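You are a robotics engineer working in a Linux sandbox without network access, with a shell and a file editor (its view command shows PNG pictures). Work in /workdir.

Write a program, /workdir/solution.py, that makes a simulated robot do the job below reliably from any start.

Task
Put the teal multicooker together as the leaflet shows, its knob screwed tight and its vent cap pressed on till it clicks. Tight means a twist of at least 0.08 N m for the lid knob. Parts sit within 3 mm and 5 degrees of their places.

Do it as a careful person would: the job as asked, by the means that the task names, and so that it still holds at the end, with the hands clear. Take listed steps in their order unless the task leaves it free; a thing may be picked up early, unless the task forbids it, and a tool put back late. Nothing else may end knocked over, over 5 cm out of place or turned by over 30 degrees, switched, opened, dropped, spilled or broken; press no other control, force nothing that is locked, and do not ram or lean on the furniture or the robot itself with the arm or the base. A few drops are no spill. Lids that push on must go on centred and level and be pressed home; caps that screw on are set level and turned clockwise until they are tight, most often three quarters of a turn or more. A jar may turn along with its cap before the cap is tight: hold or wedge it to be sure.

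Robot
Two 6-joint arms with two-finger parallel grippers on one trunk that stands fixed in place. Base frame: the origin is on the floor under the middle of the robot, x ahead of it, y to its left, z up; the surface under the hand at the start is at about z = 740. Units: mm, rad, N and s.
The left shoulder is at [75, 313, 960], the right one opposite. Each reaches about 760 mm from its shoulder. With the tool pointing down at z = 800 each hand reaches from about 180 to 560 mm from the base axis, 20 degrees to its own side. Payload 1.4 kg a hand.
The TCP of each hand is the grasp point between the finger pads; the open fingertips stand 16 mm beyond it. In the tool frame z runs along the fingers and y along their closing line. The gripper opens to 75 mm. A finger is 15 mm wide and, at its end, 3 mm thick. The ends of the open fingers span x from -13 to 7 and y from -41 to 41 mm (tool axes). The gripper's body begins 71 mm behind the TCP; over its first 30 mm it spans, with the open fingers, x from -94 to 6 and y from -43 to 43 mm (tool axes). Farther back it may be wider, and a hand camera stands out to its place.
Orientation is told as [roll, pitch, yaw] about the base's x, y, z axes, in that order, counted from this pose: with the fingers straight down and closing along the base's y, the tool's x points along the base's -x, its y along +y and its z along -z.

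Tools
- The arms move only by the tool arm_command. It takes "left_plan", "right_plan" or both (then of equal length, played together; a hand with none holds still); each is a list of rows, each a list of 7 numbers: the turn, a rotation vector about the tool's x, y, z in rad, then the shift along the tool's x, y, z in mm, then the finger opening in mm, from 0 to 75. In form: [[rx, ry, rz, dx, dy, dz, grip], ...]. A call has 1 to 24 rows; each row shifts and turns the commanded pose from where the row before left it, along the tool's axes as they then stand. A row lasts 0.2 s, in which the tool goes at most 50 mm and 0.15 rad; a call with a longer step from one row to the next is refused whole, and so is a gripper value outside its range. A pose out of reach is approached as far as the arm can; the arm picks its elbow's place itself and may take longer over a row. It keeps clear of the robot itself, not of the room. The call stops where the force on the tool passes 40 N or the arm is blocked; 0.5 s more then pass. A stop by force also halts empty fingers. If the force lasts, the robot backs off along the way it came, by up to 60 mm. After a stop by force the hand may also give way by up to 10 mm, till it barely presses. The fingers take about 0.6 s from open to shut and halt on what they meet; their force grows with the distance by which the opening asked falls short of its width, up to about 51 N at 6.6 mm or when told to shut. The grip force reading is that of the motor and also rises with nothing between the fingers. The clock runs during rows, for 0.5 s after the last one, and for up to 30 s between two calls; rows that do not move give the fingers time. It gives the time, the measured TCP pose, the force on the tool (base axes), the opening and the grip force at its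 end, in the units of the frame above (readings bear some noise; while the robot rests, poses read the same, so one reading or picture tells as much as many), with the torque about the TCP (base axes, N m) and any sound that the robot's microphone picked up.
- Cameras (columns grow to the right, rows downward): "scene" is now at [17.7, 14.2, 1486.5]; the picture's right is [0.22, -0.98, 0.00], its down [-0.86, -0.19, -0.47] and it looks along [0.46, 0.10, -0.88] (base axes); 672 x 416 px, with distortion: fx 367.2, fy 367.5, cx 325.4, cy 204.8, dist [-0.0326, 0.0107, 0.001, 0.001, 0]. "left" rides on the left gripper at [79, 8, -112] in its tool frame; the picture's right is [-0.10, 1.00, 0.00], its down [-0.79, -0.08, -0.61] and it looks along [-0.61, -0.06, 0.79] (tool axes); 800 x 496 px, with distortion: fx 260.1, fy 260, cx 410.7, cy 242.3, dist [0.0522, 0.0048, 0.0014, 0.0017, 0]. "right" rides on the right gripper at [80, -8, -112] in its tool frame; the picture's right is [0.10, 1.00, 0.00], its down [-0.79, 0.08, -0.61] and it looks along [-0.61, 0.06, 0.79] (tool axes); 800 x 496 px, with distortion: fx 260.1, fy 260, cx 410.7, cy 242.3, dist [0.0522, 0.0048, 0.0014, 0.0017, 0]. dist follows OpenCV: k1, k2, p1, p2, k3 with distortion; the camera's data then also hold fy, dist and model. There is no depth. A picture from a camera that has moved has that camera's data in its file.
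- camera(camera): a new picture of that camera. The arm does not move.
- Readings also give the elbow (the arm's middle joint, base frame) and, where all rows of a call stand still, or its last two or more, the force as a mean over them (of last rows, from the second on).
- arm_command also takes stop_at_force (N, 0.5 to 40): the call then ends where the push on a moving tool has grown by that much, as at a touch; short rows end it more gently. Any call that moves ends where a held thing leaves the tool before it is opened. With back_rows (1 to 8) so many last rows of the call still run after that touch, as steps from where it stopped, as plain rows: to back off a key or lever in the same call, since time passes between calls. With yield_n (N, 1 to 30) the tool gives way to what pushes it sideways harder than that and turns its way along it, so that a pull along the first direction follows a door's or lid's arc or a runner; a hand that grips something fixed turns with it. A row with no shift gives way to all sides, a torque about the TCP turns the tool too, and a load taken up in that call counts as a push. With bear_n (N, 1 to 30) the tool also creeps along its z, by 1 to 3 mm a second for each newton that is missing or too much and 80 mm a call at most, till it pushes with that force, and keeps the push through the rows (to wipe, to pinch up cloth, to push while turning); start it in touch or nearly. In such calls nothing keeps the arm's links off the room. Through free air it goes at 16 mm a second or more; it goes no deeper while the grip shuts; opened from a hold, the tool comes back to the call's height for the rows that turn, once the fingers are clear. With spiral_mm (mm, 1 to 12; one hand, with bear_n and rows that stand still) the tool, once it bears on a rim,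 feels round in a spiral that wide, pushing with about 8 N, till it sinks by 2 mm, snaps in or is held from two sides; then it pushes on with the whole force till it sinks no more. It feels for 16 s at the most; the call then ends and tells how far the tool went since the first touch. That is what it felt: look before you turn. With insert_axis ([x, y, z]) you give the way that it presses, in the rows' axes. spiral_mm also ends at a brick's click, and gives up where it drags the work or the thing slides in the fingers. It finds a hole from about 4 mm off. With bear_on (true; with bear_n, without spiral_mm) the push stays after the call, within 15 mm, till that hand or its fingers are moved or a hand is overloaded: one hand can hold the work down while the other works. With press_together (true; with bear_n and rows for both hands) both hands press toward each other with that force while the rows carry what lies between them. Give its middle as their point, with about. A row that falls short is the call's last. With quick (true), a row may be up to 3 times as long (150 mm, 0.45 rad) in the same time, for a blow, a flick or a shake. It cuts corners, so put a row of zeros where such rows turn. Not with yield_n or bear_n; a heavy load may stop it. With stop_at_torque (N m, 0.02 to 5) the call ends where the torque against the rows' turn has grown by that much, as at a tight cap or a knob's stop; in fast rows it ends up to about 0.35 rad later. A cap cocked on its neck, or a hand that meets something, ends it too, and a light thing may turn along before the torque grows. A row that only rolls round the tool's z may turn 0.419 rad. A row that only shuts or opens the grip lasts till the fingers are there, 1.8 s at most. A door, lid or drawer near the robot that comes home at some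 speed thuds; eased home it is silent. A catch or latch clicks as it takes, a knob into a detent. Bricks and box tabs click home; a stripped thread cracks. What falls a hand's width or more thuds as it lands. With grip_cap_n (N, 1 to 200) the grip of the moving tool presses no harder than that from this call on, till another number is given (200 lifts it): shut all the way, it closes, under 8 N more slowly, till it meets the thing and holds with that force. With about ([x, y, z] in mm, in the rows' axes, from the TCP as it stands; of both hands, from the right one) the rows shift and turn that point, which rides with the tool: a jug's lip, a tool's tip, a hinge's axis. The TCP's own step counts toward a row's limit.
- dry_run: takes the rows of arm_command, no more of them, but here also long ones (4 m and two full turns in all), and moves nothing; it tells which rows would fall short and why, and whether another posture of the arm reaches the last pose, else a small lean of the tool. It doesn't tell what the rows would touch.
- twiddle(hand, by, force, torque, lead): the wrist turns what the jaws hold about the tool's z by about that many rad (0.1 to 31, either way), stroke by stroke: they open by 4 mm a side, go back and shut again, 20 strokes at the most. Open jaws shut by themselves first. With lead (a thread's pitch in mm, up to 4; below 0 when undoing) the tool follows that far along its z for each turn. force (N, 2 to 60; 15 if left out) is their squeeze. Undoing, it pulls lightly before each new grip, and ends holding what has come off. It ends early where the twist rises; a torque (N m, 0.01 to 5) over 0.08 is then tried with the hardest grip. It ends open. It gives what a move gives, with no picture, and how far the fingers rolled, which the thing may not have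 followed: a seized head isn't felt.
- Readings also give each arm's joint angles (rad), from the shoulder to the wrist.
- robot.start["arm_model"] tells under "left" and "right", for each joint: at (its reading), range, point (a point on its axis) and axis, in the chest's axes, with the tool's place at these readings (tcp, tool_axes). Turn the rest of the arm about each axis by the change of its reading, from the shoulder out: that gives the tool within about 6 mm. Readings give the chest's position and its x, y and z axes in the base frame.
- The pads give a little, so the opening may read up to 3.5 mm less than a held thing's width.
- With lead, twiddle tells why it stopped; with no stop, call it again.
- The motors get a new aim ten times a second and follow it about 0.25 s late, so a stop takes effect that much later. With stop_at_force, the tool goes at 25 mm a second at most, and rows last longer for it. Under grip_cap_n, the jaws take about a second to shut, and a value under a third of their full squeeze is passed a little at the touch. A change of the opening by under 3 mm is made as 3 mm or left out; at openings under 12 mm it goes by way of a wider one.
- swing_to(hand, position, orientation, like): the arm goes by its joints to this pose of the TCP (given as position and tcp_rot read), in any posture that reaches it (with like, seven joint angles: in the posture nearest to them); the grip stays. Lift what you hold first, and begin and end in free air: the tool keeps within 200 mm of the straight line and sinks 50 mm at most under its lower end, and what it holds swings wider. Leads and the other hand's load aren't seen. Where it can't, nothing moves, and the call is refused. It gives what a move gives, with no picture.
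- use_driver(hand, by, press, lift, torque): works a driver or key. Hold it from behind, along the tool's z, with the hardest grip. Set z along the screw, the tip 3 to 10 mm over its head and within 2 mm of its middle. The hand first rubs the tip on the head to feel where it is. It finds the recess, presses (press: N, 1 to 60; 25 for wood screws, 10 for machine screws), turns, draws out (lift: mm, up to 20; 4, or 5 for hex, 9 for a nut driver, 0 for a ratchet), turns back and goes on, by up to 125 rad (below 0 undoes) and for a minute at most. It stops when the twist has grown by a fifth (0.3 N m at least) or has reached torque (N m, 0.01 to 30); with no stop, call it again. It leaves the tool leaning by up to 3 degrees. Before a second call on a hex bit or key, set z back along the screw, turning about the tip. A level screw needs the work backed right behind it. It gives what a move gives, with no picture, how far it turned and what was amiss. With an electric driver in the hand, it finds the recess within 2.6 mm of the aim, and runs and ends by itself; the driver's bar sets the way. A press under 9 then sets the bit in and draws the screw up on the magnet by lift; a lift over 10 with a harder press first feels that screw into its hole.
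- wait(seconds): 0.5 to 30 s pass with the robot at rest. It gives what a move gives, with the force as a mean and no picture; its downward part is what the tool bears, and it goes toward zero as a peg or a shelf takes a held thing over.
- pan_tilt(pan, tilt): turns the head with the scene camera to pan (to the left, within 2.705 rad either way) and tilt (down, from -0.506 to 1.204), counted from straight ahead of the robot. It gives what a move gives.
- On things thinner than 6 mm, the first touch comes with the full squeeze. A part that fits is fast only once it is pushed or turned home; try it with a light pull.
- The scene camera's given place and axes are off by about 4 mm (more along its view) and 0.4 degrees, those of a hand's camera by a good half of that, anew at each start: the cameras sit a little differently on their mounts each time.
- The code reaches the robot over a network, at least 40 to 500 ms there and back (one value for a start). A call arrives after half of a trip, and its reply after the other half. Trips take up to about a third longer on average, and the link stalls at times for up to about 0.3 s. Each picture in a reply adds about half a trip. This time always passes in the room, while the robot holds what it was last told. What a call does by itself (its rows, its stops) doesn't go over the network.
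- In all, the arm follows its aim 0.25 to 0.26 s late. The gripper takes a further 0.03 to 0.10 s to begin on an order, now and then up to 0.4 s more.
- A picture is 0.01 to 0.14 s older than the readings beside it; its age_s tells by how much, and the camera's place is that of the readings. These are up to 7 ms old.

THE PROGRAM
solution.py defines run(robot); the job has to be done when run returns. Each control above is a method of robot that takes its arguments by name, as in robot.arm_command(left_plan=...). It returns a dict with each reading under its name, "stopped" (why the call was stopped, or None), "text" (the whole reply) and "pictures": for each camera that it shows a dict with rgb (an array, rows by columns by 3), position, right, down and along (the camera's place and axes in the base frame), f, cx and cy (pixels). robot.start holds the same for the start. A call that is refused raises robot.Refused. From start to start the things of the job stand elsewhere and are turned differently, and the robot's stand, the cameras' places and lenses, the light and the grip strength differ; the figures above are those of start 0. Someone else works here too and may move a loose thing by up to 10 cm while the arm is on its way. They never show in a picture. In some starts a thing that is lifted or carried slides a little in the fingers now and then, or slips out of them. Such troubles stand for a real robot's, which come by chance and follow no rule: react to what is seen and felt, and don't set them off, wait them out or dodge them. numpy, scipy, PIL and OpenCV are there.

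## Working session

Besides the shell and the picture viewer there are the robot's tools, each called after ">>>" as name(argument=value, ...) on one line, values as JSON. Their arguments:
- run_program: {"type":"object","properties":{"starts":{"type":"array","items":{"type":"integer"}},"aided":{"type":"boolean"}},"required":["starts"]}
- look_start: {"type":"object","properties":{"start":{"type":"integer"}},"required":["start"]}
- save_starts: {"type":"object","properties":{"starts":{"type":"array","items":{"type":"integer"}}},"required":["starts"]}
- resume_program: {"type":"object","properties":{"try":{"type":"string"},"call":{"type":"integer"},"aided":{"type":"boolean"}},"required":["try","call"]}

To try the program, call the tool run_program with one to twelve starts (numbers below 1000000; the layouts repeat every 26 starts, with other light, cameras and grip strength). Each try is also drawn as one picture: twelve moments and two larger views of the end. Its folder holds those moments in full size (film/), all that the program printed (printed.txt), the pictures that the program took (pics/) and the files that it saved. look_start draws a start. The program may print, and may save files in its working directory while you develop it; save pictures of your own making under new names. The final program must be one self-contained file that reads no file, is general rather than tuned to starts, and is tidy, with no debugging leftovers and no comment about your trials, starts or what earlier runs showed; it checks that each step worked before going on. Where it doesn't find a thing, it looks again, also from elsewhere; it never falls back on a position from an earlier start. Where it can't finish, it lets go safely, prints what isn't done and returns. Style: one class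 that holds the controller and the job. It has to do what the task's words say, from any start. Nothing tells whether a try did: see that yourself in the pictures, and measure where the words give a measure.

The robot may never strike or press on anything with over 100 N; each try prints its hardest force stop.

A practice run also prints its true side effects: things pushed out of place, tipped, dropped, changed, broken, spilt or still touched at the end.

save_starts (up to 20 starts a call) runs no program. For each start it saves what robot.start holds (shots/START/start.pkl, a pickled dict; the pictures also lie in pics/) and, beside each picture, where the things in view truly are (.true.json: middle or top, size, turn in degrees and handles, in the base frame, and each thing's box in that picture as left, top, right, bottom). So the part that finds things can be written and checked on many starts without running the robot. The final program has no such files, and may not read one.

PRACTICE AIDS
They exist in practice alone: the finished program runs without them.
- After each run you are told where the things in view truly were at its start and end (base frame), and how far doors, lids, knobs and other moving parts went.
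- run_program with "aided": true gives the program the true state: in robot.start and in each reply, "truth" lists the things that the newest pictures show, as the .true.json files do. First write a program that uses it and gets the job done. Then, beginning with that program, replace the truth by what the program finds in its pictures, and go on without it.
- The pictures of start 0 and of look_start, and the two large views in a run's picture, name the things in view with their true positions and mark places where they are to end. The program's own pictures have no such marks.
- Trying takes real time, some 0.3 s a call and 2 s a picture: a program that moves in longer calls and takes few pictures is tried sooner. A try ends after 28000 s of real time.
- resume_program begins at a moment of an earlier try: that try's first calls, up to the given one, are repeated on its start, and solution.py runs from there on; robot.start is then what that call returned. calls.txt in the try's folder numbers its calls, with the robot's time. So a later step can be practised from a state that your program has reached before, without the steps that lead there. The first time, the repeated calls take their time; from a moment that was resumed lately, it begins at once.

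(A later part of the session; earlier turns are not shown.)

```bash
cd /workdir && wc -l src/*.py && cat src/a_head.py && cat src/c_find.py
```

```text
   296 src/a_head.py
   613 src/b_see.py
   168 src/c_find.py
   320 src/d_plan.py
   139 src/e_move.py
   456 src/f_job.py
     4 src/z_run.py
  1996 total
"""Puts the mini multicooker together in the order of its leaflet.

Every part is a small solid model. The models are fitted to the edges in the
pictures, and one Kalman filter holds the parts' poses together with the errors
of the arms and cameras, so the arms are calibrated as they work. Grasps and
paths are planned on the same models. Units are mm, rad and N; poses are 4 x 4
matrices, and a part's origin is the middle of its underside.
"""
import itertools
from collections import namedtuple
from functools import partial
from types import SimpleNamespace

import cv2
import numpy as np
from scipy.spatial import ConvexHull
from scipy.spatial.transform import Rotation

HANDS = ("left", "right")
TABLE_Z, TABLE_WIDTH = 740.0, 1045.0
DEG = np.pi / 180
UP = np.array([0.0, 0.0, 1.0])
FINGERS_DOWN = np.diag([-1.0, 1.0, -1.0])


# ------------------------------------------------------------------ poses

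def turn(vector):
    """The matrix of a rotation vector, or of each in an array of them."""
    return Rotation.from_rotvec(np.nan_to_num(np.reshape(vector, (-1, 3)))).as_matrix().reshape(np.shape(vector) + (3,))


def turn_of(matrix):
    return Rotation.from_matrix(matrix).as_rotvec()


def frame(position=(0, 0, 0), axes=np.eye(3)):
    position, axes = np.asarray(position, float), np.asarray(axes, float)
    pose = np.zeros(np.broadcast_shapes(position.shape[:-1], axes.shape[:-2]) + (4, 4))
    pose[..., :3, :3], pose[..., :3, 3], pose[..., 3, 3] = axes, position, 1
    return pose


def upright(position, yaw=0.0):
    return frame(position, turn(np.multiply.outer(yaw, UP)))


def invert(pose):
    return np.linalg.inv(pose)


def carry(pose, points):
    """Points (n x 3) taken through one pose or a stack of poses."""
    return np.asarray(points, float) @ np.swapaxes(pose[..., :3, :3], -1, -2) + pose[..., None, :3, 3]


def twist(six):
    return frame(six[:3], turn(six[3:]))


def twist_of(pose):
    return np.r_[pose[:3, 3], turn_of(pose[:3, :3])]


def adjoint(pose):
    """Takes a twist in the pose's own axes into the frame in which the pose is told."""
    axes = pose[:3, :3]
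    return np.block([[axes, np.cross(pose[:3, 3], axes.T).T], [np.zeros((3, 3)), axes]])


def shifted(pose, by):
    return frame(by) @ pose


def between(start, end, share):
    step = turn_of(start[:3, :3].T @ end[:3, :3])
    return frame(start[:3, 3] + share * (end[:3, 3] - start[:3, 3]), start[:3, :3] @ turn(share * step))


def along(corners, shares):
    """Points on the line through the corners (rows), from share 0 at the first to 1 at the last."""
    return np.array([np.interp(shares, np.linspace(0, 1, len(corners)), column) for column in corners.T]).T


def table_grid(xs, ys):
    return np.array(list(itertools.product(xs, ys, [TABLE_Z])))


def yaw_of(pose):
    return np.arctan2(pose[1, 0] - pose[0, 1], pose[0, 0] + pose[1, 1])


def tilt_of(pose):
    return np.arccos(np.clip(pose[2, 2], -1, 1))


def wrap(angle, period=2 * np.pi):
    return (angle + period / 2) % period - period / 2


def norm(vectors):
    return np.linalg.norm(vectors, axis=-1)


# ----------------------------------------------------------------- solids

WOOD, TEAL, RED, BLACK, WHITE, STEEL, LINING, GREY, SHADE, ROBOT = range(10)
COLOURS = np.array([[217, 184, 128], [80, 145, 128], [160, 45, 30], [35, 34, 32], [205, 195, 175], [170, 163, 150],
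                    [170, 163, 150], [92, 84, 72], [108, 102, 94], [35, 34, 32]], float)


def lathe(*profile, x=0.0):
    """A turned solid about an upright axis; each (r, z, colour) starts a stretch of its profile."""
    return [("cone", x, *a[:2], *b[:2], a[2]) for a, b in zip(profile, profile[1:])]


def hull(corners, colour, lines=()):
    planes = np.unique(ConvexHull(corners).equations.round(6), axis=0)
    return [("hull", planes, colour, np.array(corners, float), list(lines))]


def prism(outline, low, high, colour, axis=0):
    """A convex outline, drawn out along an axis."""
    ends = [[np.insert(np.array(corner, float), axis, level) for corner in outline] for level in (low, high)]
    lines = [(end[i - 1], end[i]) for end in ends for i in range(len(outline))]
    return hull(ends[0] + ends[1], colour, lines + (list(zip(*ends)) if len(outline) <= 8 else []))


def box(x0, x1, y0, y1, z0, z1, colour):
    return prism([(y0, z0), (y1, z0), (y1, z1), (y0, z1)], x0, x1, colour)


def solid(pieces):
    cones = np.array([p[1:] for p in pieces if p[0] == "cone"], float).reshape(-1, 6)
    hulls = [p[1:] for p in pieces if p[0] == "hull"]
    rings = np.unique(np.vstack([cones[:, :3], cones[:, [0, 3, 4]]]), axis=0)
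    around = np.arange(24) * 15 * DEG
    corners = np.vstack([h[2] for h in hulls] + [
        np.c_[x + r * np.cos(around), r * np.sin(around), np.full(24, z)] for x, r, z in rings])
    middle = (corners.min(0) + corners.max(0)) / 2
    return SimpleNamespace(
        cones=cones, hulls=[h[:2] for h in hulls], rings=rings[rings[:, 1] > 0], corners=corners,
        lines=np.array([line for h in hulls for line in h[3]], float).reshape(-1, 2, 3),
        middle=middle, size=norm(corners - middle).max() + 1, height=corners[:, 2].max(),
        girth=np.abs(corners[corners[:, 2] < 25, 1]).max())


def first_hit(shape, eye, rays):
    """How far each unit ray from the eye runs till it meets the solid, and the colour there."""
    depth, colour = np.full(len(rays), np.inf), np.full(len(rays), WOOD)
    near = np.flatnonzero(norm(np.cross(rays, shape.middle - eye)) < shape.size)
    if not len(near):
        return depth, colour
    rays, found, colours = rays[near], [], []
    with np.errstate(all="ignore"):
        x, r0, z0, r1, z1, paint = shape.cones.T
        dr, dz = r1 - r0, z1 - z0
        u, v, w = rays.T[:, :, None]
        lift = dz * r0 + dr * (eye[2] - z0)
        a = dz ** 2 * (u * u + v * v) - (dr * w) ** 2
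        b = dz ** 2 * ((eye[0] - x) * u + eye[1] * v) - lift * dr * w
        c = dz ** 2 * ((eye[0] - x) ** 2 + eye[1] ** 2) - lift ** 2
        root = np.sqrt(np.where(dz == 0, 0, b * b - a * c))
        for t in ((-b - root) / a, (-b + root) / a):
            r, z = np.hypot(eye[0] - x + t * u, eye[1] + t * v), eye[2] + t * w
            share = np.where(dz == 0, (r - r0) / dr, (z - z0) / dz)
            found.append(np.where((share >= 0) & (share <= 1) & (t > 0), t, np.inf))
            colours.extend(paint)
        for planes, paint in shape.hulls:
            slope = rays @ planes[:, :3].T
            t = -(planes[:, :3] @ eye + planes[:, 3]) / slope
            enter, leave = np.where(slope < 0, t, 0).max(1), np.where(slope >= 0, t, np.inf).min(1)
            found.append(np.where((enter < leave) & (enter > 0), enter, np.inf)[:, None])
            colours.append(paint)
    found = np.hstack(found)
    depth[near], colour[near] = found.min(1), np.array(colours)[found.argmin(1)]
    return depth, colour


def distance_to(shape, points):
    """Distance of points from the solid's surface."""
    x, r0, z0, r1, z1, _ = shape.cones.T
    r = np.hypot(points[..., :1] - x, points[..., 1:2]) - r0
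    z = points[..., 2:] - z0
    share = np.clip((r * (r1 - r0) + z * (z1 - z0)) / ((r1 - r0) ** 2 + (z1 - z0) ** 2), 0, 1)
    gap = np.hypot(r - share * (r1 - r0), z - share * (z1 - z0)).min(-1, initial=np.inf)
    for planes, _ in shape.hulls:
        over = points @ planes[:, :3].T + planes[:, 3]
        gap = np.minimum(gap, norm(np.maximum(over, 0)) if len(planes) == 6 else over.max(-1))
    return gap


def outline_points(shape, eye, spacing):
    """Points, with their directions, on all that may show as an edge from the eye."""
    points, directions, lines = [], [], list(shape.lines)
    for x, r, z in shape.rings:
        count = int(np.clip(2 * np.pi * r / spacing, 10, 90))
        angle = np.arctan2(eye[1], eye[0] - x) + np.arange(count) * 2 * np.pi / count
        points.append(np.c_[x + r * np.cos(angle), r * np.sin(angle), np.full(count, z)])
        directions.append(np.c_[-np.sin(angle), np.cos(angle), np.zeros(count)])
    for x, r0, z0, r1, z1, _ in shape.cones:
        if abs(z1 - z0) > max(4, abs(r1 - r0)):
            grazing = (r0 + (r1 - r0) * (eye[2] - z0) / (z1 - z0)) / np.hypot(eye[0] - x, eye[1])
            for side in (-1, 1) if abs(grazing) < 1 else ():
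                angle = np.arctan2(eye[1], eye[0] - x) + side * np.arccos(grazing)
                lines.append(np.array([[x + r * np.cos(angle), r * np.sin(angle), z]
                                       for r, z in ((r0, z0), (r1, z1))]))
    for start, end in lines:
        length = norm(end - start)
        count = int(min(length / spacing + 0.7, 16))
        points.append(start + np.outer((np.arange(count) + 0.5) / max(count, 1), end - start))
        directions.append(np.tile((end - start) / length, (count, 1)))
    return np.vstack(points), np.vstack(directions)


HOLDER_X, HOLDER_TOP, VENT_X, VENT_TOP = 104.0, 60.0, 43.1, 28.7
BLADE = [(8.5, 74), (18.8, 91), (22, 101), (21.7, 111), (19.8, 123), (15.8, 130), (9, 134.3)]
CUP = np.array([(1, -0.82), (1, 0.82), (0.82, 1), (-0.82, 1), (-1, 0.82), (-1, -0.82), (-0.82, -1), (0.82, -1)])
LID = lathe((0, 0, STEEL), (61, 0, STEEL), (61, 7, STEEL), (69, 7, STEEL), (69, 9.6, STEEL), (42, 16, STEEL),
            (11, 18, BLACK), (11, 34, BLACK), (2.9, 34, STEEL), (2.9, 46, STEEL), (0, 46))
CAP = [(0, 0, RED), (10, 0, RED), (10, 16, RED), (8.5, 17.7, RED), (0, 17.7, RED)]
KNOB = [(0, 0, BLACK), (11, 0, BLACK), (11, 16, BLACK), (16.7, 16, BLACK), (16.7, 26.4, BLACK), (14.1, 29.9, BLACK),
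        (0, 29.9, BLACK)]
CAP_ON_LID = lathe(*[(r, z + 18, colour) for r, z, colour in CAP], x=VENT_X)
KNOB_ON_LID = lathe(*[(r, z + 34, colour) for r, z, colour in KNOB[1:]])
SHAPES = {
    "cooker": solid(
        lathe((79.8, 4, TEAL), (79.8, 102.7, TEAL), (77.7, 104.8, TEAL), (66.6, 104.8, TEAL), (66.6, 101.2, LINING),
              (66.6, 38, LINING), (0, 38))
        + box(-125, -77, -21, 21, 30, HOLDER_TOP, WHITE) + box(77, 125, -21, 21, 30, HOLDER_TOP, WHITE)
        + box(-HOLDER_X - 17, -HOLDER_X + 17, -17, 17, HOLDER_TOP - 0.1, HOLDER_TOP + 0.1, SHADE)
        + lathe((14, HOLDER_TOP + 0.1, SHADE), (0, HOLDER_TOP + 0.1), x=HOLDER_X)
        + box(-27.5, 27.5, -85, -74, 22, 62, WHITE)),
    "pot": solid(lathe((0, 0, BLACK), (64, 0, BLACK), (65.5, 3, BLACK), (65.5, 85, BLACK), (62.2, 85, BLACK),
                       (62.2, 4, BLACK), (0, 4))),
    "rack": solid(lathe((0, 9, STEEL), (57.6, 9, STEEL), (57.6, 11.4, STEEL), (7.9, 11.4, BLACK),
                        (7.9, 49, BLACK), (0, 49))),
    "basket": solid(lathe((0, 0, WHITE), (56, 0, WHITE), (60, 17, WHITE), (67, 18, WHITE), (67, 46, WHITE),
                          (62.5, 46, WHITE), (62.5, 22, WHITE), (53, 4, WHITE), (0, 4))),
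    "lid": solid(LID + lathe((4.6, 15, GREY), (4.6, VENT_TOP - 1, STEEL), (2.6, VENT_TOP, BLACK), (0, VENT_TOP),
                             x=VENT_X)),
    "cap": solid(lathe(*CAP)),
    "knob": solid(lathe(*KNOB)),
    "cup": solid(prism(14.7 * CUP, 0.9, 51.9, GREY, axis=2) + prism(12.6 * CUP, 51.8, 52, BLACK, axis=2)),
    "paddle": solid(lathe((0, 0.4, WHITE), (12.7, 0.4, WHITE), (12.7, 21, WHITE), (8.3, 74, WHITE), (0, 74))
                    + prism(BLADE + [(-y, z) for y, z in reversed(BLADE)], -1.7, 1.7, WHITE)),
}
# The lid once each of these has become a part of it.
LID_WITH = {"cap": solid(LID + CAP_ON_LID), "knob": solid(LID[:-3] + CAP_ON_LID + KNOB_ON_LID)}
# The turn after which a part looks the same again; 0 for a round one.
PERIODS = {"cooker": 360 * DEG, "lid": 360 * DEG, "cup": 90 * DEG, "paddle": 180 * DEG}

# The finger on the tool's +y side, with its pad at y = 0: sections (z, back edge, thickness), the solid
# between them, and the two edges of it that the hand camera sees.
SECTIONS = [(16.5, -8, 2.6), (-12, -28, 8.5), (-40, -60, 22), (-70, -92, 27)]
FINGER = solid([piece for pair in zip(SECTIONS, SECTIONS[1:]) for piece in hull(
    [(x, y, z) for z, back, thick in pair for x in (7.5, back) for y in (-0.3, thick)], ROBOT)])
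FINGER_EDGES = [((6.5, 2.9, 12), (6.5, 7.1, -10)), ((-10.5, 0.4, 12), (-29.7, 0.4, -16))]
RAIL = solid(box(-92, 9, -62, 62, -95, -60, ROBOT))

# How a part is held: the pads' middle at this distance from its axis and height, the width between the
# fingers, their opening around it, the hand's headings in the part's frame and its best tilt (degrees), and a
# surcharge.
Grip = namedtuple("Grip", "radius height width opening headings tilt cost", defaults=(range(0, 360, 15), 10, 0.0))
GRIPS = {
    "cooker": [Grip(73.5, 84, 13.5, 34)],
    "pot": [Grip(63.8, 78, 3.3, 22)],
    "rack": [Grip(0, 30, 15.4, 34), Grip(0, 41, 15.4, 34, cost=2.0)],
    "basket": [Grip(64.8, 33, 4.5, 22)],
    "lid": [Grip(0, 30, 22, 40)],
    "cap": [Grip(0, 13, 20, 38)],
    "knob": [Grip(0, 23, 33, 52)],
    "cup": [Grip(0, 40, 29.6, 46, (0, 90, 180, 270), 38), Grip(0, 45, 29.6, 46, (0, 90, 180, 270), 38, 2.0)],
    "paddle": [Grip(0, 104, 3.5, 26, (90, 270)), Grip(0, 116, 3.5, 26, (90, 270), cost=2.0),
               Grip(0, 112, 3.5, 44, (60, 75, 105, 120, 240, 255, 285, 300), cost=12.0)],
}
LID_BY_KNOB = [Grip(0, 57, 33, 52)]
FLAT_SIDED = ("cup", "paddle")
PAD = np.array([-1.0, 0.0, 9.0])
WEIGHTS = {"cooker": 9.0, "pot": 1.5, "rack": 0.5, "basket": 0.7, "lid": 1.0}

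# The leaflet's parts in their order: the part that each goes on, its place there, its height above that place
# where it meets the rim or pin that takes it, and where it comes to rest if it isn't pressed or screwed.
Seat = namedtuple("Seat", "under place entry proud", defaults=(0.0,))
SEATS = {
    "pot": Seat("cooker", (0, 0, 39.5), 65.3),
    "rack": Seat("pot", (0, 0, 4.4), 80.6),
    "basket": Seat("pot", (0, 0, 67), 18),
    "lid": Seat("basket", (0, 0, 39), 7),
    "cap": Seat("lid", (VENT_X, 0, 18), 10.7, 1.0),
    "knob": Seat("lid", (0, 0, 34), 12, 4.0),
    "cup": Seat("cooker", (-HOLDER_X, 0, 34.7), 25.3),
    "paddle": Seat("cooker", (HOLDER_X, 0, 34.7), 25.3),
}
KNOB_PITCH = 1.0
KNOB_HEIGHT = sum(SEATS[name].place[2] for name in ("pot", "basket", "lid", "knob"))

    # ------------------------------------------------------- finding parts

    CELL = 2.5
    PLAN = np.stack(np.meshgrid(np.arange(100, 1000, CELL), np.arange(-800, 850, CELL), [TABLE_Z], indexing="ij"),
                    -1)[:, :, 0]

    def plan_view(self, view):
        """The picture laid on the table's plane: for each colour, from -1 (not it) to 1 (it), 0 where hidden."""
        pixels = self.pixels(view, carry(invert(self.eye_of(view)), self.PLAN))
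        rgb = self.sample(cv2.GaussianBlur(view.rgb, (0, 0), 0.6), pixels)
        light, warm = rgb.mean(-1), self.warmth(rgb)
        teal = (rgb[..., 1] - rgb[..., 0]) / (rgb[..., 1] + rgb[..., 0] + 30)

        def above(value, level, width):
            return np.clip((value - level) / width, -1, 1)

        plain = np.minimum(above(-warm, -0.185, 0.04), above(-teal, -0.08, 0.04))
        maps = {WOOD: np.minimum.reduce([above(warm, 0.185, 0.04), above(teal, -0.25, 0.05), above(light, 60, 20)]),
                TEAL: above(teal, 0.06, 0.06), RED: above(-teal, 0.25, 0.1),
                BLACK: np.minimum(above(-light, -85, 25), above(-np.abs(teal), -0.2, 0.05)),
                **dict.fromkeys((WHITE, STEEL, LINING), np.minimum(plain, above(light, 85, 25))),
                GREY: np.minimum.reduce([plain, above(light, 40, 15), above(-light, -140, 30)]),
                SHADE: np.minimum(plain, above(-light, -160, 30)), "seen": 1.0}
        seen = self.sample(view.open, pixels)
        return {colour: (value * seen).astype(np.float32) for colour, value in maps.items()}

    def find_table(self, maps):
        """The table's front and side edges, where the wood ends."""
        xs, ys = self.PLAN[:, 0, 0], self.PLAN[0, :, 1]

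        def steps(profile):
            return np.convolve(profile, np.r_[np.ones(8), 0, -np.ones(8)], "same")

        wood = np.maximum(maps[WOOD], 0)
        front = xs[np.where((xs > 170) & (xs < 420), steps(wood[:, np.abs(ys - 50) < 400].mean(1)), -np.inf).argmax()]
        across = steps(wood[(xs > front) & (xs < front + 400)].mean(0))
        likely = (np.abs(np.subtract.outer(ys, ys) - TABLE_WIDTH) < 25) & (np.abs(ys + 500) < 150)
        pairs = np.where(likely, -np.subtract.outer(across, across), -np.inf)
        left, right = ys[list(np.unravel_index(pairs.argmax(), pairs.shape))]
        return SimpleNamespace(front=front, right=right, left=left)

    def clear_known(self, view, maps):
        """The maps without what the known parts cover, and without the background around the table."""
        seen = self.cast(view, self.PLAN.reshape(-1, 3) - self.eye_of(view)[:3, 3])[1].reshape(self.PLAN.shape[:2])
        free = cv2.erode((seen == WOOD).astype(np.float32), np.ones((3, 3)))
        x, y, table = self.PLAN[..., 0], self.PLAN[..., 1], self.bounds
        top = (x > table.front) & (x < table.front + 490) & (y > table.right) & (y < table.left)
        around = {colour: np.minimum(value, 0.3) for colour, value in maps.items()}
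        around.update({WOOD: 0, "seen": maps["seen"]})
        return {colour: np.where(top, value, around[colour]) * free for colour, value in maps.items()}

    def match(self, view, maps, shape, pose, reach):
        """Slides the part's outline over the maps around a pose. Returns the best score, up to 1, and its pose."""
        eye, origin = self.eye_of(view)[:3, 3], self.PLAN[0, 0, :2]
        corners = carry(pose, shape.corners)
        if corners[:, 2].max() > eye[2] - 40:
            return -1.0, pose
        shadow = eye[:2] + (corners[:, :2] - eye[:2]) * ((eye[2] - TABLE_Z) / (eye[2] - corners[:, 2:]))
        steps, size = int(reach / self.CELL), np.array(self.PLAN.shape[:2])
        low = np.clip(((shadow.min(0) - origin) / self.CELL).astype(int) - 5, steps, size - steps)
        high = np.clip(((shadow.max(0) - origin) / self.CELL).astype(int) + 7, steps, size - steps)
        if (high - low).min() < 8:
            return -1.0, pose
        patch = self.PLAN[low[0]:high[0], low[1]:high[1]]
        rays = (patch.reshape(-1, 3) - eye) @ pose[:3, :3]
        depth, colour = first_hit(shape, carry(invert(pose), [eye])[0], rays / norm(rays)[:, None])
        body, colour = np.isfinite(depth).reshape(patch.shape[:2]), colour.reshape(patch.shape[:2])
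        if not body.any():
            return -1.0, pose
        rim = (cv2.dilate(body.astype(np.uint8), np.ones((9, 9))) > 0) & ~body
        paints = np.unique(colour[body])
        weights = {paint: body & (colour == paint) for paint in paints}
        total = sum(np.sqrt(weight.sum()) for weight in weights.values())
        weights = {paint: 0.7 * weight / np.sqrt(weight.sum()) / total for paint, weight in weights.items()}
        weights[WOOD] = 0.3 * rim / max(rim.sum(), 1)
        window = np.s_[low[0] - steps:high[0] + steps, low[1] - steps:high[1] + steps]
        scores = sum(cv2.matchTemplate(maps[paint][window], weight.astype(np.float32), cv2.TM_CCORR)
                     for paint, weight in weights.items())
        seen = cv2.matchTemplate(maps["seen"][window], sum(weights.values()).astype(np.float32), cv2.TM_CCORR)
        scores /= np.maximum(seen, 0.65)
        scale = self.CELL * (eye[2] - corners[:, 2].mean()) / (eye[2] - TABLE_Z)
        moves = (np.stack(np.indices(scores.shape), -1) - steps) * scale
        x, y, table = pose[0, 3] + moves[..., 0], pose[1, 3] + moves[..., 1], self.bounds
        scores[(x < table.front) | (x > table.front + 465) | (y < table.right) | (y > table.left)] = -1
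        best = np.unravel_index(scores.argmax(), scores.shape)
        return float(scores[best]), shifted(pose, (*moves[best], 0))

    def search(self, view, maps, part):
        """The poses on the table where the part may stand, the best first."""
        table, step = self.bounds, 130 if view.arm is None else 70
        cells = table_grid(np.arange(table.front + step / 2, table.front + 460, step),
                           np.arange(table.right + step / 2, table.left + step / 2, step))
        rough_yaws = (0, 90 * DEG) if part.name == "paddle" else (0,)
        rough = sorted((self.match(view, maps, part.shape, upright(cell, yaw), 0.65 * step)
                        for cell in cells for yaw in rough_yaws), key=lambda found: -found[0])
        places = []
        for score, pose in rough:
            if score > max(0.05, rough[0][0] - 0.3) and all(norm(pose[:3, 3] - p) > 25 for p in places):
                places.append(pose[:3, 3])
        yaws = np.arange(0, part.period, 15 * DEG) if part.period and part.name != "lid" else [0.0]
        if part.riders:
            yaws = yaw_of(part.last) + np.arange(-4, 5) * 15 * DEG
        found = [max((self.match(view, maps, part.shape, upright(place, yaw), 15) for yaw in yaws),
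                     key=lambda found: found[0]) for place in places[:6 if part.name == "paddle" else 3]]
        return sorted(found, key=lambda found: -found[0])

    def sightings(self, view, maps, part):
        """The fits of the part on the table that its colours and edges bear out. Against a pale background the
        colours don't tell how the paddle's blade is turned."""
        cover = np.diag([5, 5, 0, 0, 0, 8 * DEG * bool(part.period)]) ** 2 + self.MODEL_NOISE
        yaws = np.arange(6 if part.name == "paddle" else 1) * 30 * DEG
        for (score, pose), yaw in itertools.product(self.search(view, maps, part), yaws):
            refuted = sum(norm(pose[:2, 3] - place) < 25 for place in part.refuted) > 1
            likely = score > part.enough - 0.25 and not refuted
            fit = likely and self.fit(view, part, pose @ upright((0, 0, 0), yaw), cover)
            if fit and fit.share > part.enough and score + fit.share > part.enough + 0.5:
                yield score + fit.share, part, fit

    def find_parts(self, view):
        """Looks for the parts whose places aren't known: first those that no other can pass for, the surest first."""
        maps = self.plan_view(view)
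        if self.bounds is None:
            self.bounds = self.find_table(maps)
        small = ("cap", "knob", "cup", "paddle")
        for names in (("cooker", "pot", "rack", "lid"), ("basket",), small, small):
            missing = [part for part in self.missing() if part.name in names]
            free = self.clear_known(view, maps) if missing else None
            found = [entry for part in missing for entry in self.sightings(view, free, part)]
            for _, part, fit in sorted(found, key=lambda entry: -entry[0]):
                if part.pose is None and not self.overlaps(part, fit.pose):
                    self.adopt(view, part, fit)
        for part in self.missing():
            if part.last is not None and part.name in SEATS and self.parts[SEATS[part.name].under].pose is not None:
                self.find_on_seat(view, part)

    def find_on_seat(self, view, part):
        """Looks whether a part that was lost has come to lie on its seat, or askew above it."""
        seat, place = SEATS[part.name], self.seat_of(part)
        turned = 15 * DEG * (part.name in FLAT_SIDED)
        cover = np.diag([6, 6, 7, 7 * DEG, 7 * DEG, turned]) ** 2 + self.MODEL_NOISE
        fits = [self.fit(view, part, upright(place[:3, 3] + rise * UP, yaw_of(part.last)), cover)
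                for rise in np.arange(0, seat.entry + 12, 6)]
        fit = max((fit for fit in fits if fit and fit.share > 0.7), key=lambda fit: fit.support, default=None)
        if fit and norm((part.last - place)[:2, 3]) < 100:
            self.put(part, fit.pose, 3.0, tilt=2 * DEG, yaw=5 * DEG, rise=3.0)
            part.aimed, part.proud = not part.period, seat.proud
            part.seated = tilt_of(fit.pose) < 5 * DEG and fit.pose[2, 3] - place[2, 3] < seat.proud + 4
            if part.seated:
                self.rest(part)

    def overlaps(self, part, pose):
        """Whether the part could not stand there because of a part that is known."""
        return any(norm(other.pose[:2, 3] - pose[:2, 3]) < part.shape.girth + other.shape.girth - 8
                   for other in self.known_parts() if not other.holder and other is not part)

    def adopt(self, view, part, fit):
        """Takes a fit of a part that stands on the table as its new estimate."""
        pose = upright((*fit.pose[:2, 3], TABLE_Z), yaw_of(fit.pose))
        for rider, place in part.riders:
            self.put(rider, pose @ place, 1.0, tilt=0.2 * DEG, yaw=2 * DEG, rise=0.3)
        self.put(part, pose, 30.0, yaw=10 * DEG * (part.name != "lid"))
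        self.update(self.slope_in_view(view, part), fit.information, fit.pull - fit.information @ fit.change,
                    self.model_noise(view, part, fit.pose))
        if part.name == "cooker" and not part.riders:
            self.front_lead = 0.0
            self.check_front(view)
        part.aimed, part.riders = not part.period or part.name == "cooker" or bool(part.riders), []
```

```bash
cd /workdir && sed -n 1,420p src/f_job.py
```

```text
    # -------------------------------------------------- taking and setting

    LOOKOUTS = [(heading, reach, roll) for reach, roll in ((250, 0), (300, 80), (300, -80)) for heading in (0, 45)]

    def missing(self):
        return [part for part in self.parts.values() if part.pose is None and not part.seated]

    def forget(self, part):
        """Drops the part's estimate. What is seated on it comes back with it."""
        load = self.load_of(part)
        part.riders = [(rider, invert(part.pose) @ rider.pose) for rider in load[1:]]
        part.last, part.seated, self.searched = part.pose, False, False
        for lost in load:
            lost.pose = None

    def survey(self, *needed):
        """Looks over the table from the head and, for parts that it misses, from the hands."""
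        for arm in self.arms.values():
            self.park(arm)
        view = self.look("scene")
        for name, share in view.shares.items():
            if share is not None and share < 0.5 and not self.parts[name].seated:
                self.forget(self.parts[name])
        self.find_parts(view)
        for (heading, reach, roll), (arm, inward) in itertools.product(self.LOOKOUTS, zip(self.arms.values(), (-1, 1))):
            if not self.missing() or self.searched and all(part.pose is not None for part in needed):
                break
            axes = turn((0, -7 * DEG, 0)) @ turn(inward * roll * DEG * UP) @ FINGERS_DOWN
            lookout = frame((reach, 0, TABLE_Z + 250), axes)
            joints = self.joints_to_reach(arm, upright(arm.base * [1, 1, 0], inward * heading * DEG) @ lookout)
            easy = not arm.held and self.strain(arm, joints) < 4
            if easy and self.gaps_to_room(*self.balls_of(arm, joints, arm.gap)) > 15:
                self.travel(arm, joints)
                self.find_parts(self.look(arm.hand))
        self.searched = True
        for part in needed:
            if part.pose is None:
                part.enough, part.refuted = max(part.enough - 0.04, 0.35), []
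                raise Setback(f"the {part.name} can't be found")

    def grasp(self, move, hover=None):
        """Closes the fingers on the part. False if it turns out to stand otherwise than was planned for."""
        if not np.isfinite(move.cost):
            raise Setback(f"no hand reaches the {move.part.name}")
        part, arm, grasps = move.part, move.arm, self.grasps_of(move.part)
        grip, grasp, planned = grasps.grips[move.grasp[1]], grasps.tools[move.grasp], part.pose
        rises = [hover, 0.0] if hover else [self.hover_of(part), self.hover_of(part) - 24, 0.0]
        wanted = [part, self.parts["lid"]] if part.seated and part.name in LID_WITH else [part]
        arm.opening = grip.opening
        self.travel(arm, self.joints_to_reach(arm, shifted(planned @ grasp, rises[0] * UP)))
        for rise in rises:
            if rise < rises[0]:
                self.settle(arm, shifted(part.pose @ grasp, rise * UP), 1.5)
            view = self.look(arm.hand, *wanted)
            if view.shares[part.name] is not None and view.shares[part.name] < part.enough:
                self.doubt(move)
            if norm(twist_of(invert(planned) @ part.pose)[3:]) > 12 * DEG:
                self.back_off(arm, rises[0] - rise)
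                return False
        self.settle(arm, part.pose @ grasp, 1.0)
        self.grip(arm, part, grip)
        return True

    def doubt(self, move):
        """The part didn't show where it was expected: it was moved, it is badly lit, or the arm is misjudged."""
        part = move.part
        part.enough = max(part.enough - 0.07, 0.35)
        self.blame(move, False, 2.0)
        self.doubt_arm(move.arm, 0.7)
        if not part.seated:
            part.refuted.append(part.pose[:2, 3])
            self.forget(part)
        raise Setback(f"the {part.name} isn't where it was")

    def blame(self, move, setting, surcharge):
        """Makes the move's arm and tilt dearer for taking its part, or for seating it."""
        alike = np.abs(self.TILTS - self.TILTS[move.grasp[1] % len(self.TILTS)]) < 12 * DEG
        move.part.failures[move.arm.hand, setting] += surcharge * alike

    def take(self, move):
        """Grasps the part and lifts it. False if that has to be planned anew, as when it has slid in the fingers."""
        part, arm = move.part, move.arm
        if part.holder:
            return True
        if not self.grasp(move):
            return False
        arm.push, part.seated, place, held = WEIGHTS.get(part.name, 0.0), False, self.place_of(part), part.pose
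        lifted = shifted(self.tool(arm), self.lift_of(part) * UP)
        for _ in range(3):
            if not self.slide(arm, lifted) or abs(self.miss(arm, lifted)[2]) < 4:
                break
        self.watch(arm)
        slid = norm(carry(part.pose @ invert(held), [PAD]) - PAD) > 6 or abs(arm.gap - arm.width) > 3
        if slid and place[2, 3] < TABLE_Z + 10:
            self.set_down(arm, upright((*place[:2, 3], TABLE_Z), yaw_of(place)))
        return bool(part.holder)

    def back_off(self, arm, height):
        """Lifts the hand straight up, as far as the arm reaches."""
        path = self.joints_to_reach(arm, frame(np.outer(np.linspace(0, height, 5)[1:], UP)) @ self.tool(arm))
        low, high = self.limits_of(arm)
        self.drive(arm, [arm.joints, *path[((path > low) & (path < high)).all(1)]], 12.0)

    def grip(self, arm, part, grip):
        self.set_fingers(arm, 0)
        if not grip.width - 4 < arm.gap < grip.width + 4.5 or arm.gap < 1:
            self.set_fingers(arm, grip.opening)
            self.loosen(part, 4.0)
            raise Setback(f"the grasp on the {part.name} missed")
        self.hand_over(part, arm)
        arm.width, part.fallen = arm.gap, False
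        across = np.r_[part.pose[1, :3], 0, 0, 0]
        self.cover[np.ix_(part.rows, part.rows)] += np.outer(across, across)
        self.loosen(part, 0.3, tilt=0.5 * DEG, yaw=3 * DEG, rise=0.3)
        if part.name in FLAT_SIDED:
            self.square_in_hand(part)
        self.watch(arm)

    def square_in_hand(self, part):
        """Takes it as given that the pads have turned the part till its flat sides lie on them."""
        self.reframe(part, upright((0, 0, 0), wrap(np.arctan2(part.pose[1, 1], part.pose[1, 0]), part.period)))
        closing = part.pose[1, :3]
        face, information = closing.round(), np.zeros((6, 6))
        information[3:, 3:] = np.diag(face == 0) / (0.15 * DEG) ** 2
        self.update(np.eye(len(self.cover))[part.rows], information,
                    information @ np.r_[0, 0, 0, np.cross(face, closing)], np.zeros((6, 6)))

    def watch(self, arm, *others):
        """Measures anew how the part sits in the hand."""
        return self.look(arm.hand, arm.held, *others)

    def tool_for(self, arm, pose):
        """The TCP's pose that has the held part at this pose; a round part keeps its turn."""
        part = arm.held
        yaw = wrap(yaw_of(self.place_of(part)) - yaw_of(pose))
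        yaw = round(yaw / part.period) * part.period if part.period else yaw
        return pose @ upright((0, 0, 0), yaw) @ invert(part.pose)

    def height_over(self, part, place):
        """How far the highest side of the part's foot stands over a place."""
        foot = part.shape.corners[part.shape.corners[:, 2] < part.shape.corners[:, 2].min() + 1] * [1, 1, 0]
        return carry(self.place_of(part), foot)[:, 2].max() - place[2, 3]

    def lower(self, arm, place, height, step, learn=False):
        """Lowers the held part in steps, on the line over its place, to this height or till it is held up."""
        wanted = self.place_of(arm.held)[2, 3] - place[2, 3]
        while height < wanted > self.height_over(arm.held, place) - 8:
            wanted = max(wanted - step, height)
            self.slide(arm, self.tool_for(arm, shifted(place, wanted * UP)), 6.0, learn)

    def carry_to(self, move, place):
        """Carries the held part to a place, turned as the move has it."""
        tool = place @ upright((0, 0, 0), move.yaw) @ invert(move.part.pose)
        self.travel(move.arm, self.joints_to_reach(move.arm, tool))
        self.allow(move.part, 4 * self.slack_of(move.part))

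    def stand_down(self, move):
        """Carries the held part to its spot on the table and stands it there."""
        self.carry_to(move, shifted(move.spot, 20 * UP))
        self.watch(move.arm)
        self.set_down(move.arm, move.spot @ upright((0, 0, 0), move.yaw))

    def set_down(self, arm, spot):
        part = arm.held
        self.settle(arm, self.tool_for(arm, shifted(spot, 8 * UP)), 3.0)
        self.lower(arm, spot, -6.0, 4.0)
        self.release(arm)
        self.put(part, upright((*part.pose[:2, 3], TABLE_Z), yaw_of(part.pose)), 4.0, yaw=3 * DEG)
        self.back_off(arm, self.hover_of(part) - 10)
        self.look(arm.hand, part)

    def insert(self, move):
        """Brings the held part into the rim or onto the pin that takes it; where it is held up, tries beside."""
        part, arm, seat, cooker = move.part, move.arm, SEATS[move.part.name], self.parts["cooker"]
        around = (cooker, self.parts[seat.under])
        self.blame(move, True, 7.0)
        outward = 0.12 * (self.seat_of(part) - cooker.pose)[:3, 3] * [1, 1, 0]
        self.carry_to(move, shifted(self.seat_of(part), outward + (seat.entry + 20) * UP))
        shares = self.watch(arm, *around).shares
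        if max(shares[other.name] or 0 for other in around) < 0.45:
            raise Setback(f"the {seat.under} isn't where it was")
        for attempt in range(6):
            aside = 1.1 * np.sqrt(max(attempt - 1, 0)) * np.array([np.cos(2.4 * attempt), np.sin(2.4 * attempt), 0])
            arm.push = WEIGHTS.get(part.name, 0.0)
            self.settle(arm, self.tool_for(arm, shifted(self.seat_of(part), aside + (seat.entry + 8) * UP)), 2.0)
            self.watch(arm, *around)
            if self.enter(arm, shifted(self.seat_of(part), aside)):
                part.proud = seat.proud
                self.leave_seated(arm)
                return
        arm.push = WEIGHTS.get(part.name, 0.0)
        self.loosen(self.parts[seat.under], 1.5, yaw=3 * DEG)
        self.parts["lid"].aimed &= part.name != "cap"
        self.back_off(arm, self.lift_of(part))
        self.stand_down(self.plan(part, direct=False))
        raise Setback(f"the {part.name} didn't go in")

    def enter(self, arm, place):
        """Lowers the held part from over its seat. False where it is held up on the way. In the cooker's own
        sockets a part can be wiggled without slipping off, and it sinks the last bit by itself."""
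        part, seat = arm.held, SEATS[arm.held.name]
        socket = seat.under == "cooker"
        self.lower(arm, place, seat.entry + 3, 3.0, learn=True)
        self.settle(arm, self.tool_for(arm, shifted(place, (seat.entry + 2.5) * UP)), 0.6, 9)
        inside = max(seat.entry - 7, 2.5)
        self.lower(arm, place, inside, 10.0)
        if self.height_over(part, place) > seat.entry - 3.5:
            self.bear_down(arm, self.tool_for(arm, shifted(place, inside * UP)), 2.0)
        if socket:
            self.wiggle(arm, place, seat.entry - 3.5, (6, 9, 11, 13, 15))
        if self.height_over(part, place) > seat.entry - 2.5:
            return False
        arm.push = 0.0
        if part.name in ("rack", "basket"):
            self.lower(arm, place, 5.0, 20.0, learn=True)
            self.watch(arm, self.parts["cooker"], self.parts[seat.under])
            self.settle(arm, self.tool_for(arm, shifted(self.seat_of(part), 1.8 * UP)), 0.6, 8)
            return self.height_over(part, self.seat_of(part)) < 5
        self.lower(arm, place, seat.proud - 5, 15.0)
        if self.height_over(part, place) > seat.proud + 1.5:
            self.bear_down(arm, self.tool_for(arm, shifted(place, (seat.proud - 5) * UP)), 2.5)
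        if socket:
            self.wiggle(arm, place, 4.0, (6, 9, 11))
        self.bear_down(arm, self.tool(arm), 0.0)
        self.watch(arm, self.parts["cooker"])
        return self.height_over(part, self.seat_of(part)) < seat.proud + (5.5 if socket else 3)

    def wiggle(self, arm, place, height, radii):
        """Bears lightly on the held part and leads the command round in circles, till the part is below this height.
        The joints' friction takes up some 6 mm of each radius."""
        part, angles = arm.held, np.linspace(0, 2.5 * np.pi, 16)
        loop = np.vstack([np.c_[np.cos(angles), np.sin(angles), np.zeros(16)], np.zeros(3)])
        for radius in radii:
            if self.height_over(part, place) < height:
                return
            tool = self.tool_for(arm, shifted(place, (self.place_of(part) - place)[2, 3] * UP - 1.5 * UP))
            arm.push = -3.0
            self.drive(arm, self.joints_to_reach(arm, frame(radius * loop) @ tool), 4.0)

    def release(self, arm):
        """Eases the arm's push and opens the fingers."""
        self.bear_down(arm, self.tool(arm), 0.0)
        self.set_fingers(arm, max(arm.width + 13, 18))
        self.hand_over(arm.held, None)

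    def leave_seated(self, arm, rise=None):
        """Lets go of the part on its seat, and checks from above that it stays there."""
        part, seat = arm.held, SEATS[arm.held.name]
        self.release(arm)
        self.loosen(self.parts[seat.under], 0.5 * (seat.under != "cooker"))
        self.loosen(part, 2.0 if part.name == "rack" else 1.0, tilt=3 * DEG, yaw=1.5 * DEG, rise=3.0)
        self.rest(part)
        part.seated = True
        self.back_off(arm, rise or self.hover_of(part) - 10)
        view = self.look(arm.hand, self.parts["cooker"], self.parts[seat.under], part)
        self.check_seat(view, part)

    def check_seat(self, view, part):
        """Makes sure that no pose off its seat fits the part's picture clearly better."""
        if view.shares[part.name] is not None and view.shares[part.name] < 0.7:
            spread = np.diag([4, 4, 6, 7 * DEG, 7 * DEG, 3 * DEG * bool(part.period)]) ** 2
            fit = self.best_fit(view, part, self.cover_in_view(view, part)[1] + spread, 4)
            if fit and fit.share > max(0.6, view.shares[part.name] + 0.15):
                self.put(part, fit.pose, 2.0, tilt=2 * DEG, yaw=2 * DEG, rise=2.0)
                height = fit.pose[2, 3] - self.seat_of(part)[2, 3]
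                if tilt_of(fit.pose) > 3 * DEG or height > SEATS[part.name].proud + 2.5:
                    part.seated = False
                    raise Setback(f"the {part.name} isn't down in its place")
            elif view.shares[part.name] < 0.3:
                self.forget(part)
                raise Setback(f"the {part.name} didn't stay in its place")

    def bear_down(self, arm, tool, force):
        """Pushes the held part down with this force, the TCP being at about this pose."""
        arm.push = -force
        return self.slide(arm, tool, 8.0, learn=False)

    # ------------------------------------------------------------- the job
    # Each step is repeated till it returns True.

    def stand_cooker(self):
        """Stands the cooker where the arms reach all its seats."""
        cooker = self.parts["cooker"]
        self.survey(cooker)
        move = self.plan_stand()
        if move.spot is not None and self.take(move):
            self.stand_down(move)
        return move.spot is None

    def install(self, part):
        """Makes the next move that brings the part to its seat."""
        self.survey(self.parts["cooker"], part)
        if part.seated and (part.name != "rack" or self.centred(part)):
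            return True
        move = self.plan(part)
        if self.take(move):
            self.heard = ""
            move = self.plan(move.part, direct=move.part is part)
            if move.spot is not None:
                self.stand_down(move)
            else:
                self.insert(move)
        return False

    def centred(self, part):
        """Whether the part is near enough to the cooker's axis, and the lid's vent to its place. The demand is eased
        each time that it fails."""
        points = [(0, 0, 0), (VENT_X * (part.name == "lid"), 0, 0)]
        near = norm((carry(part.pose, points) - carry(self.parts["cooker"].pose, points))[:, :2]).max() < part.play
        part.play = part.play if near else min(part.play + 0.25, 2.8)
        return near

    def press_cap(self):
        """Presses the cap down, harder and harder, till it clicks."""
        cap = self.parts["cap"]
        if not cap.seated:
            self.install(cap)
            return False
        move = self.plan_press(cap.pose, self.bodies_but(cap))
        if not self.clicked() and self.grasp(move, hover=25):
            arm, tool = move.arm, self.tool(move.arm)
            for force in np.arange(4, min(self.hardest_push(arm, arm.joints), self.CAP_PUSH) + 1, 2.5):
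                if self.clicked() or not self.bear_down(arm, tool, force):
                    break
            self.bear_down(arm, tool, 0.0)
            self.leave_seated(arm)
        if self.clicked():
            self.merge(cap)
        return cap.merged

    def merge(self, part):
        part.pose, part.merged, self.parts["lid"].shape = None, True, LID_WITH[part.name]

    def clicked(self):
        return "snap" in self.heard or "click" in self.heard

    def screw_knob(self):
        """Gives the knob a stroke. It is tight once the lid goes along, though that is pressed hard on its seat."""
        knob, lid = self.parts["knob"], self.parts["lid"]
        if not knob.seated:
            self.install(knob)
            return False
        longest = min(round(24 * knob.proud / KNOB_PITCH) + 3, 11)
        move = self.plan_stroke(knob, upright(knob.pose[:3, 3], yaw_of(knob.pose)), self.bodies_but(knob),
                                range(-longest, -2))
        if not self.grasp(move, hover=25):
            return False
        arm, before, was_seen = move.arm, yaw_of(lid.pose), lid.aimed
        place = upright(self.place_of(knob)[:3, 3], yaw_of(self.place_of(knob)))
        self.bear_down(arm, self.tool(arm), self.KNOB_PUSH)
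        tools = place @ upright((0, 0, 0), np.linspace(0, move.yaw, 16)) @ invert(knob.pose)
        if not self.drive(arm, self.joints_to_reach(arm, tools), 22.0, learn=False):
            raise Setback("the stroke on the knob was stopped")
        lid.aimed, knob.proud = False, max(knob.proud + KNOB_PITCH * move.yaw / (2 * np.pi), 0)
        self.loosen(self.parts["basket"], 0.7)
        self.leave_seated(arm, 25)
        down = knob.pose[2, 3] - self.seat_of(knob)[2, 3] < 2
        if was_seen and lid.aimed and down and wrap(yaw_of(lid.pose) - before) < -12 * DEG:
            self.merge(knob)
            lid.grips = LID_BY_KNOB
        return knob.merged

    def square_lid(self):
        """Eases the lid up by its knob and sets it centred, with its vent to the round holder."""
        lid, basket, cooker = (self.parts[name] for name in ("lid", "basket", "cooker"))
        if not lid.seated:
            self.install(lid)
            return False
        angle, aside = wrap(yaw_of(cooker.pose) - yaw_of(lid.pose)), (basket.pose - cooker.pose)[:3, 3] * [1, 1, 0]
        if lid.aimed and self.centred(lid) and norm(aside) < 2.6:
            return True
        steps = int(np.clip(round(angle / (15 * DEG)), -11, 11))
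        move = self.plan_stroke(lid, lid.pose, self.bodies_but(lid), {steps, int(steps / 2) or steps})
        if not self.grasp(move, hover=25):
            return False
        arm, start = move.arm, self.place_of(lid)
        angle = wrap(yaw_of(cooker.pose) - yaw_of(start))
        angle = angle if abs(angle - move.yaw) < 12 * DEG else move.yaw
        middle = self.seat_of(lid)[:3, 3] * UP + cooker.pose[:3, 3] * [1, 1, 0] - 0.3 * aside
        arm.push = WEIGHTS["lid"]
        for share in np.linspace(0, 1, int(abs(angle) / (40 * DEG)) + 2):
            tool = upright(middle + 2 * UP, yaw_of(start) + share * angle) @ invert(lid.pose)
            self.slide(arm, tool)
        self.settle(arm, tool, 0.5, 10)
        arm.push, lid.aimed = 0.0, False
        self.leave_seated(arm)
        return False

    def steps(self):
        """The job's steps in the leaflet's order, each with the words for it."""
        yield "standing the cooker within reach", self.stand_cooker
        for name in SEATS:
            yield f"putting the {name} in its place", partial(self.install, self.parts[name])
            if name == "cap":
                yield "pressing the cap on", self.press_cap
            if name == "knob":
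                yield "screwing the knob tight", self.screw_knob
                yield "setting the lid straight", self.square_lid
        yield "checking the whole", self.check_all

    def check_all(self):
        """Looks the whole over with the hands clear, and sets right what has shifted."""
        self.survey(self.parts["cooker"])
        self.parts["lid"].play = max(self.parts["lid"].play, 2.5)
        return all(self.install(self.parts[name]) for name in ("cup", "paddle")) and self.square_lid()

    def recover(self):
        """Lifts the hands out of whatever they are in, and doubts what was learnt about the arms."""
        for arm in self.arms.values():
            if np.abs(arm.joints - self.PARKED).max() > 0.1:
                arm.bias = np.zeros(6)
                if arm.held and arm.held.seated:
                    self.release(arm)
                arm.push = WEIGHTS.get(arm.held.name, 0.0) if arm.held else 0.0
                self.back_off(arm, self.lift_of(arm.held) if arm.held else 30)
                self.doubt_arm(arm, 0.2)

    def complete(self, step):
        """Repeats a step till it is done. False if that takes too many rounds or setbacks."""
```

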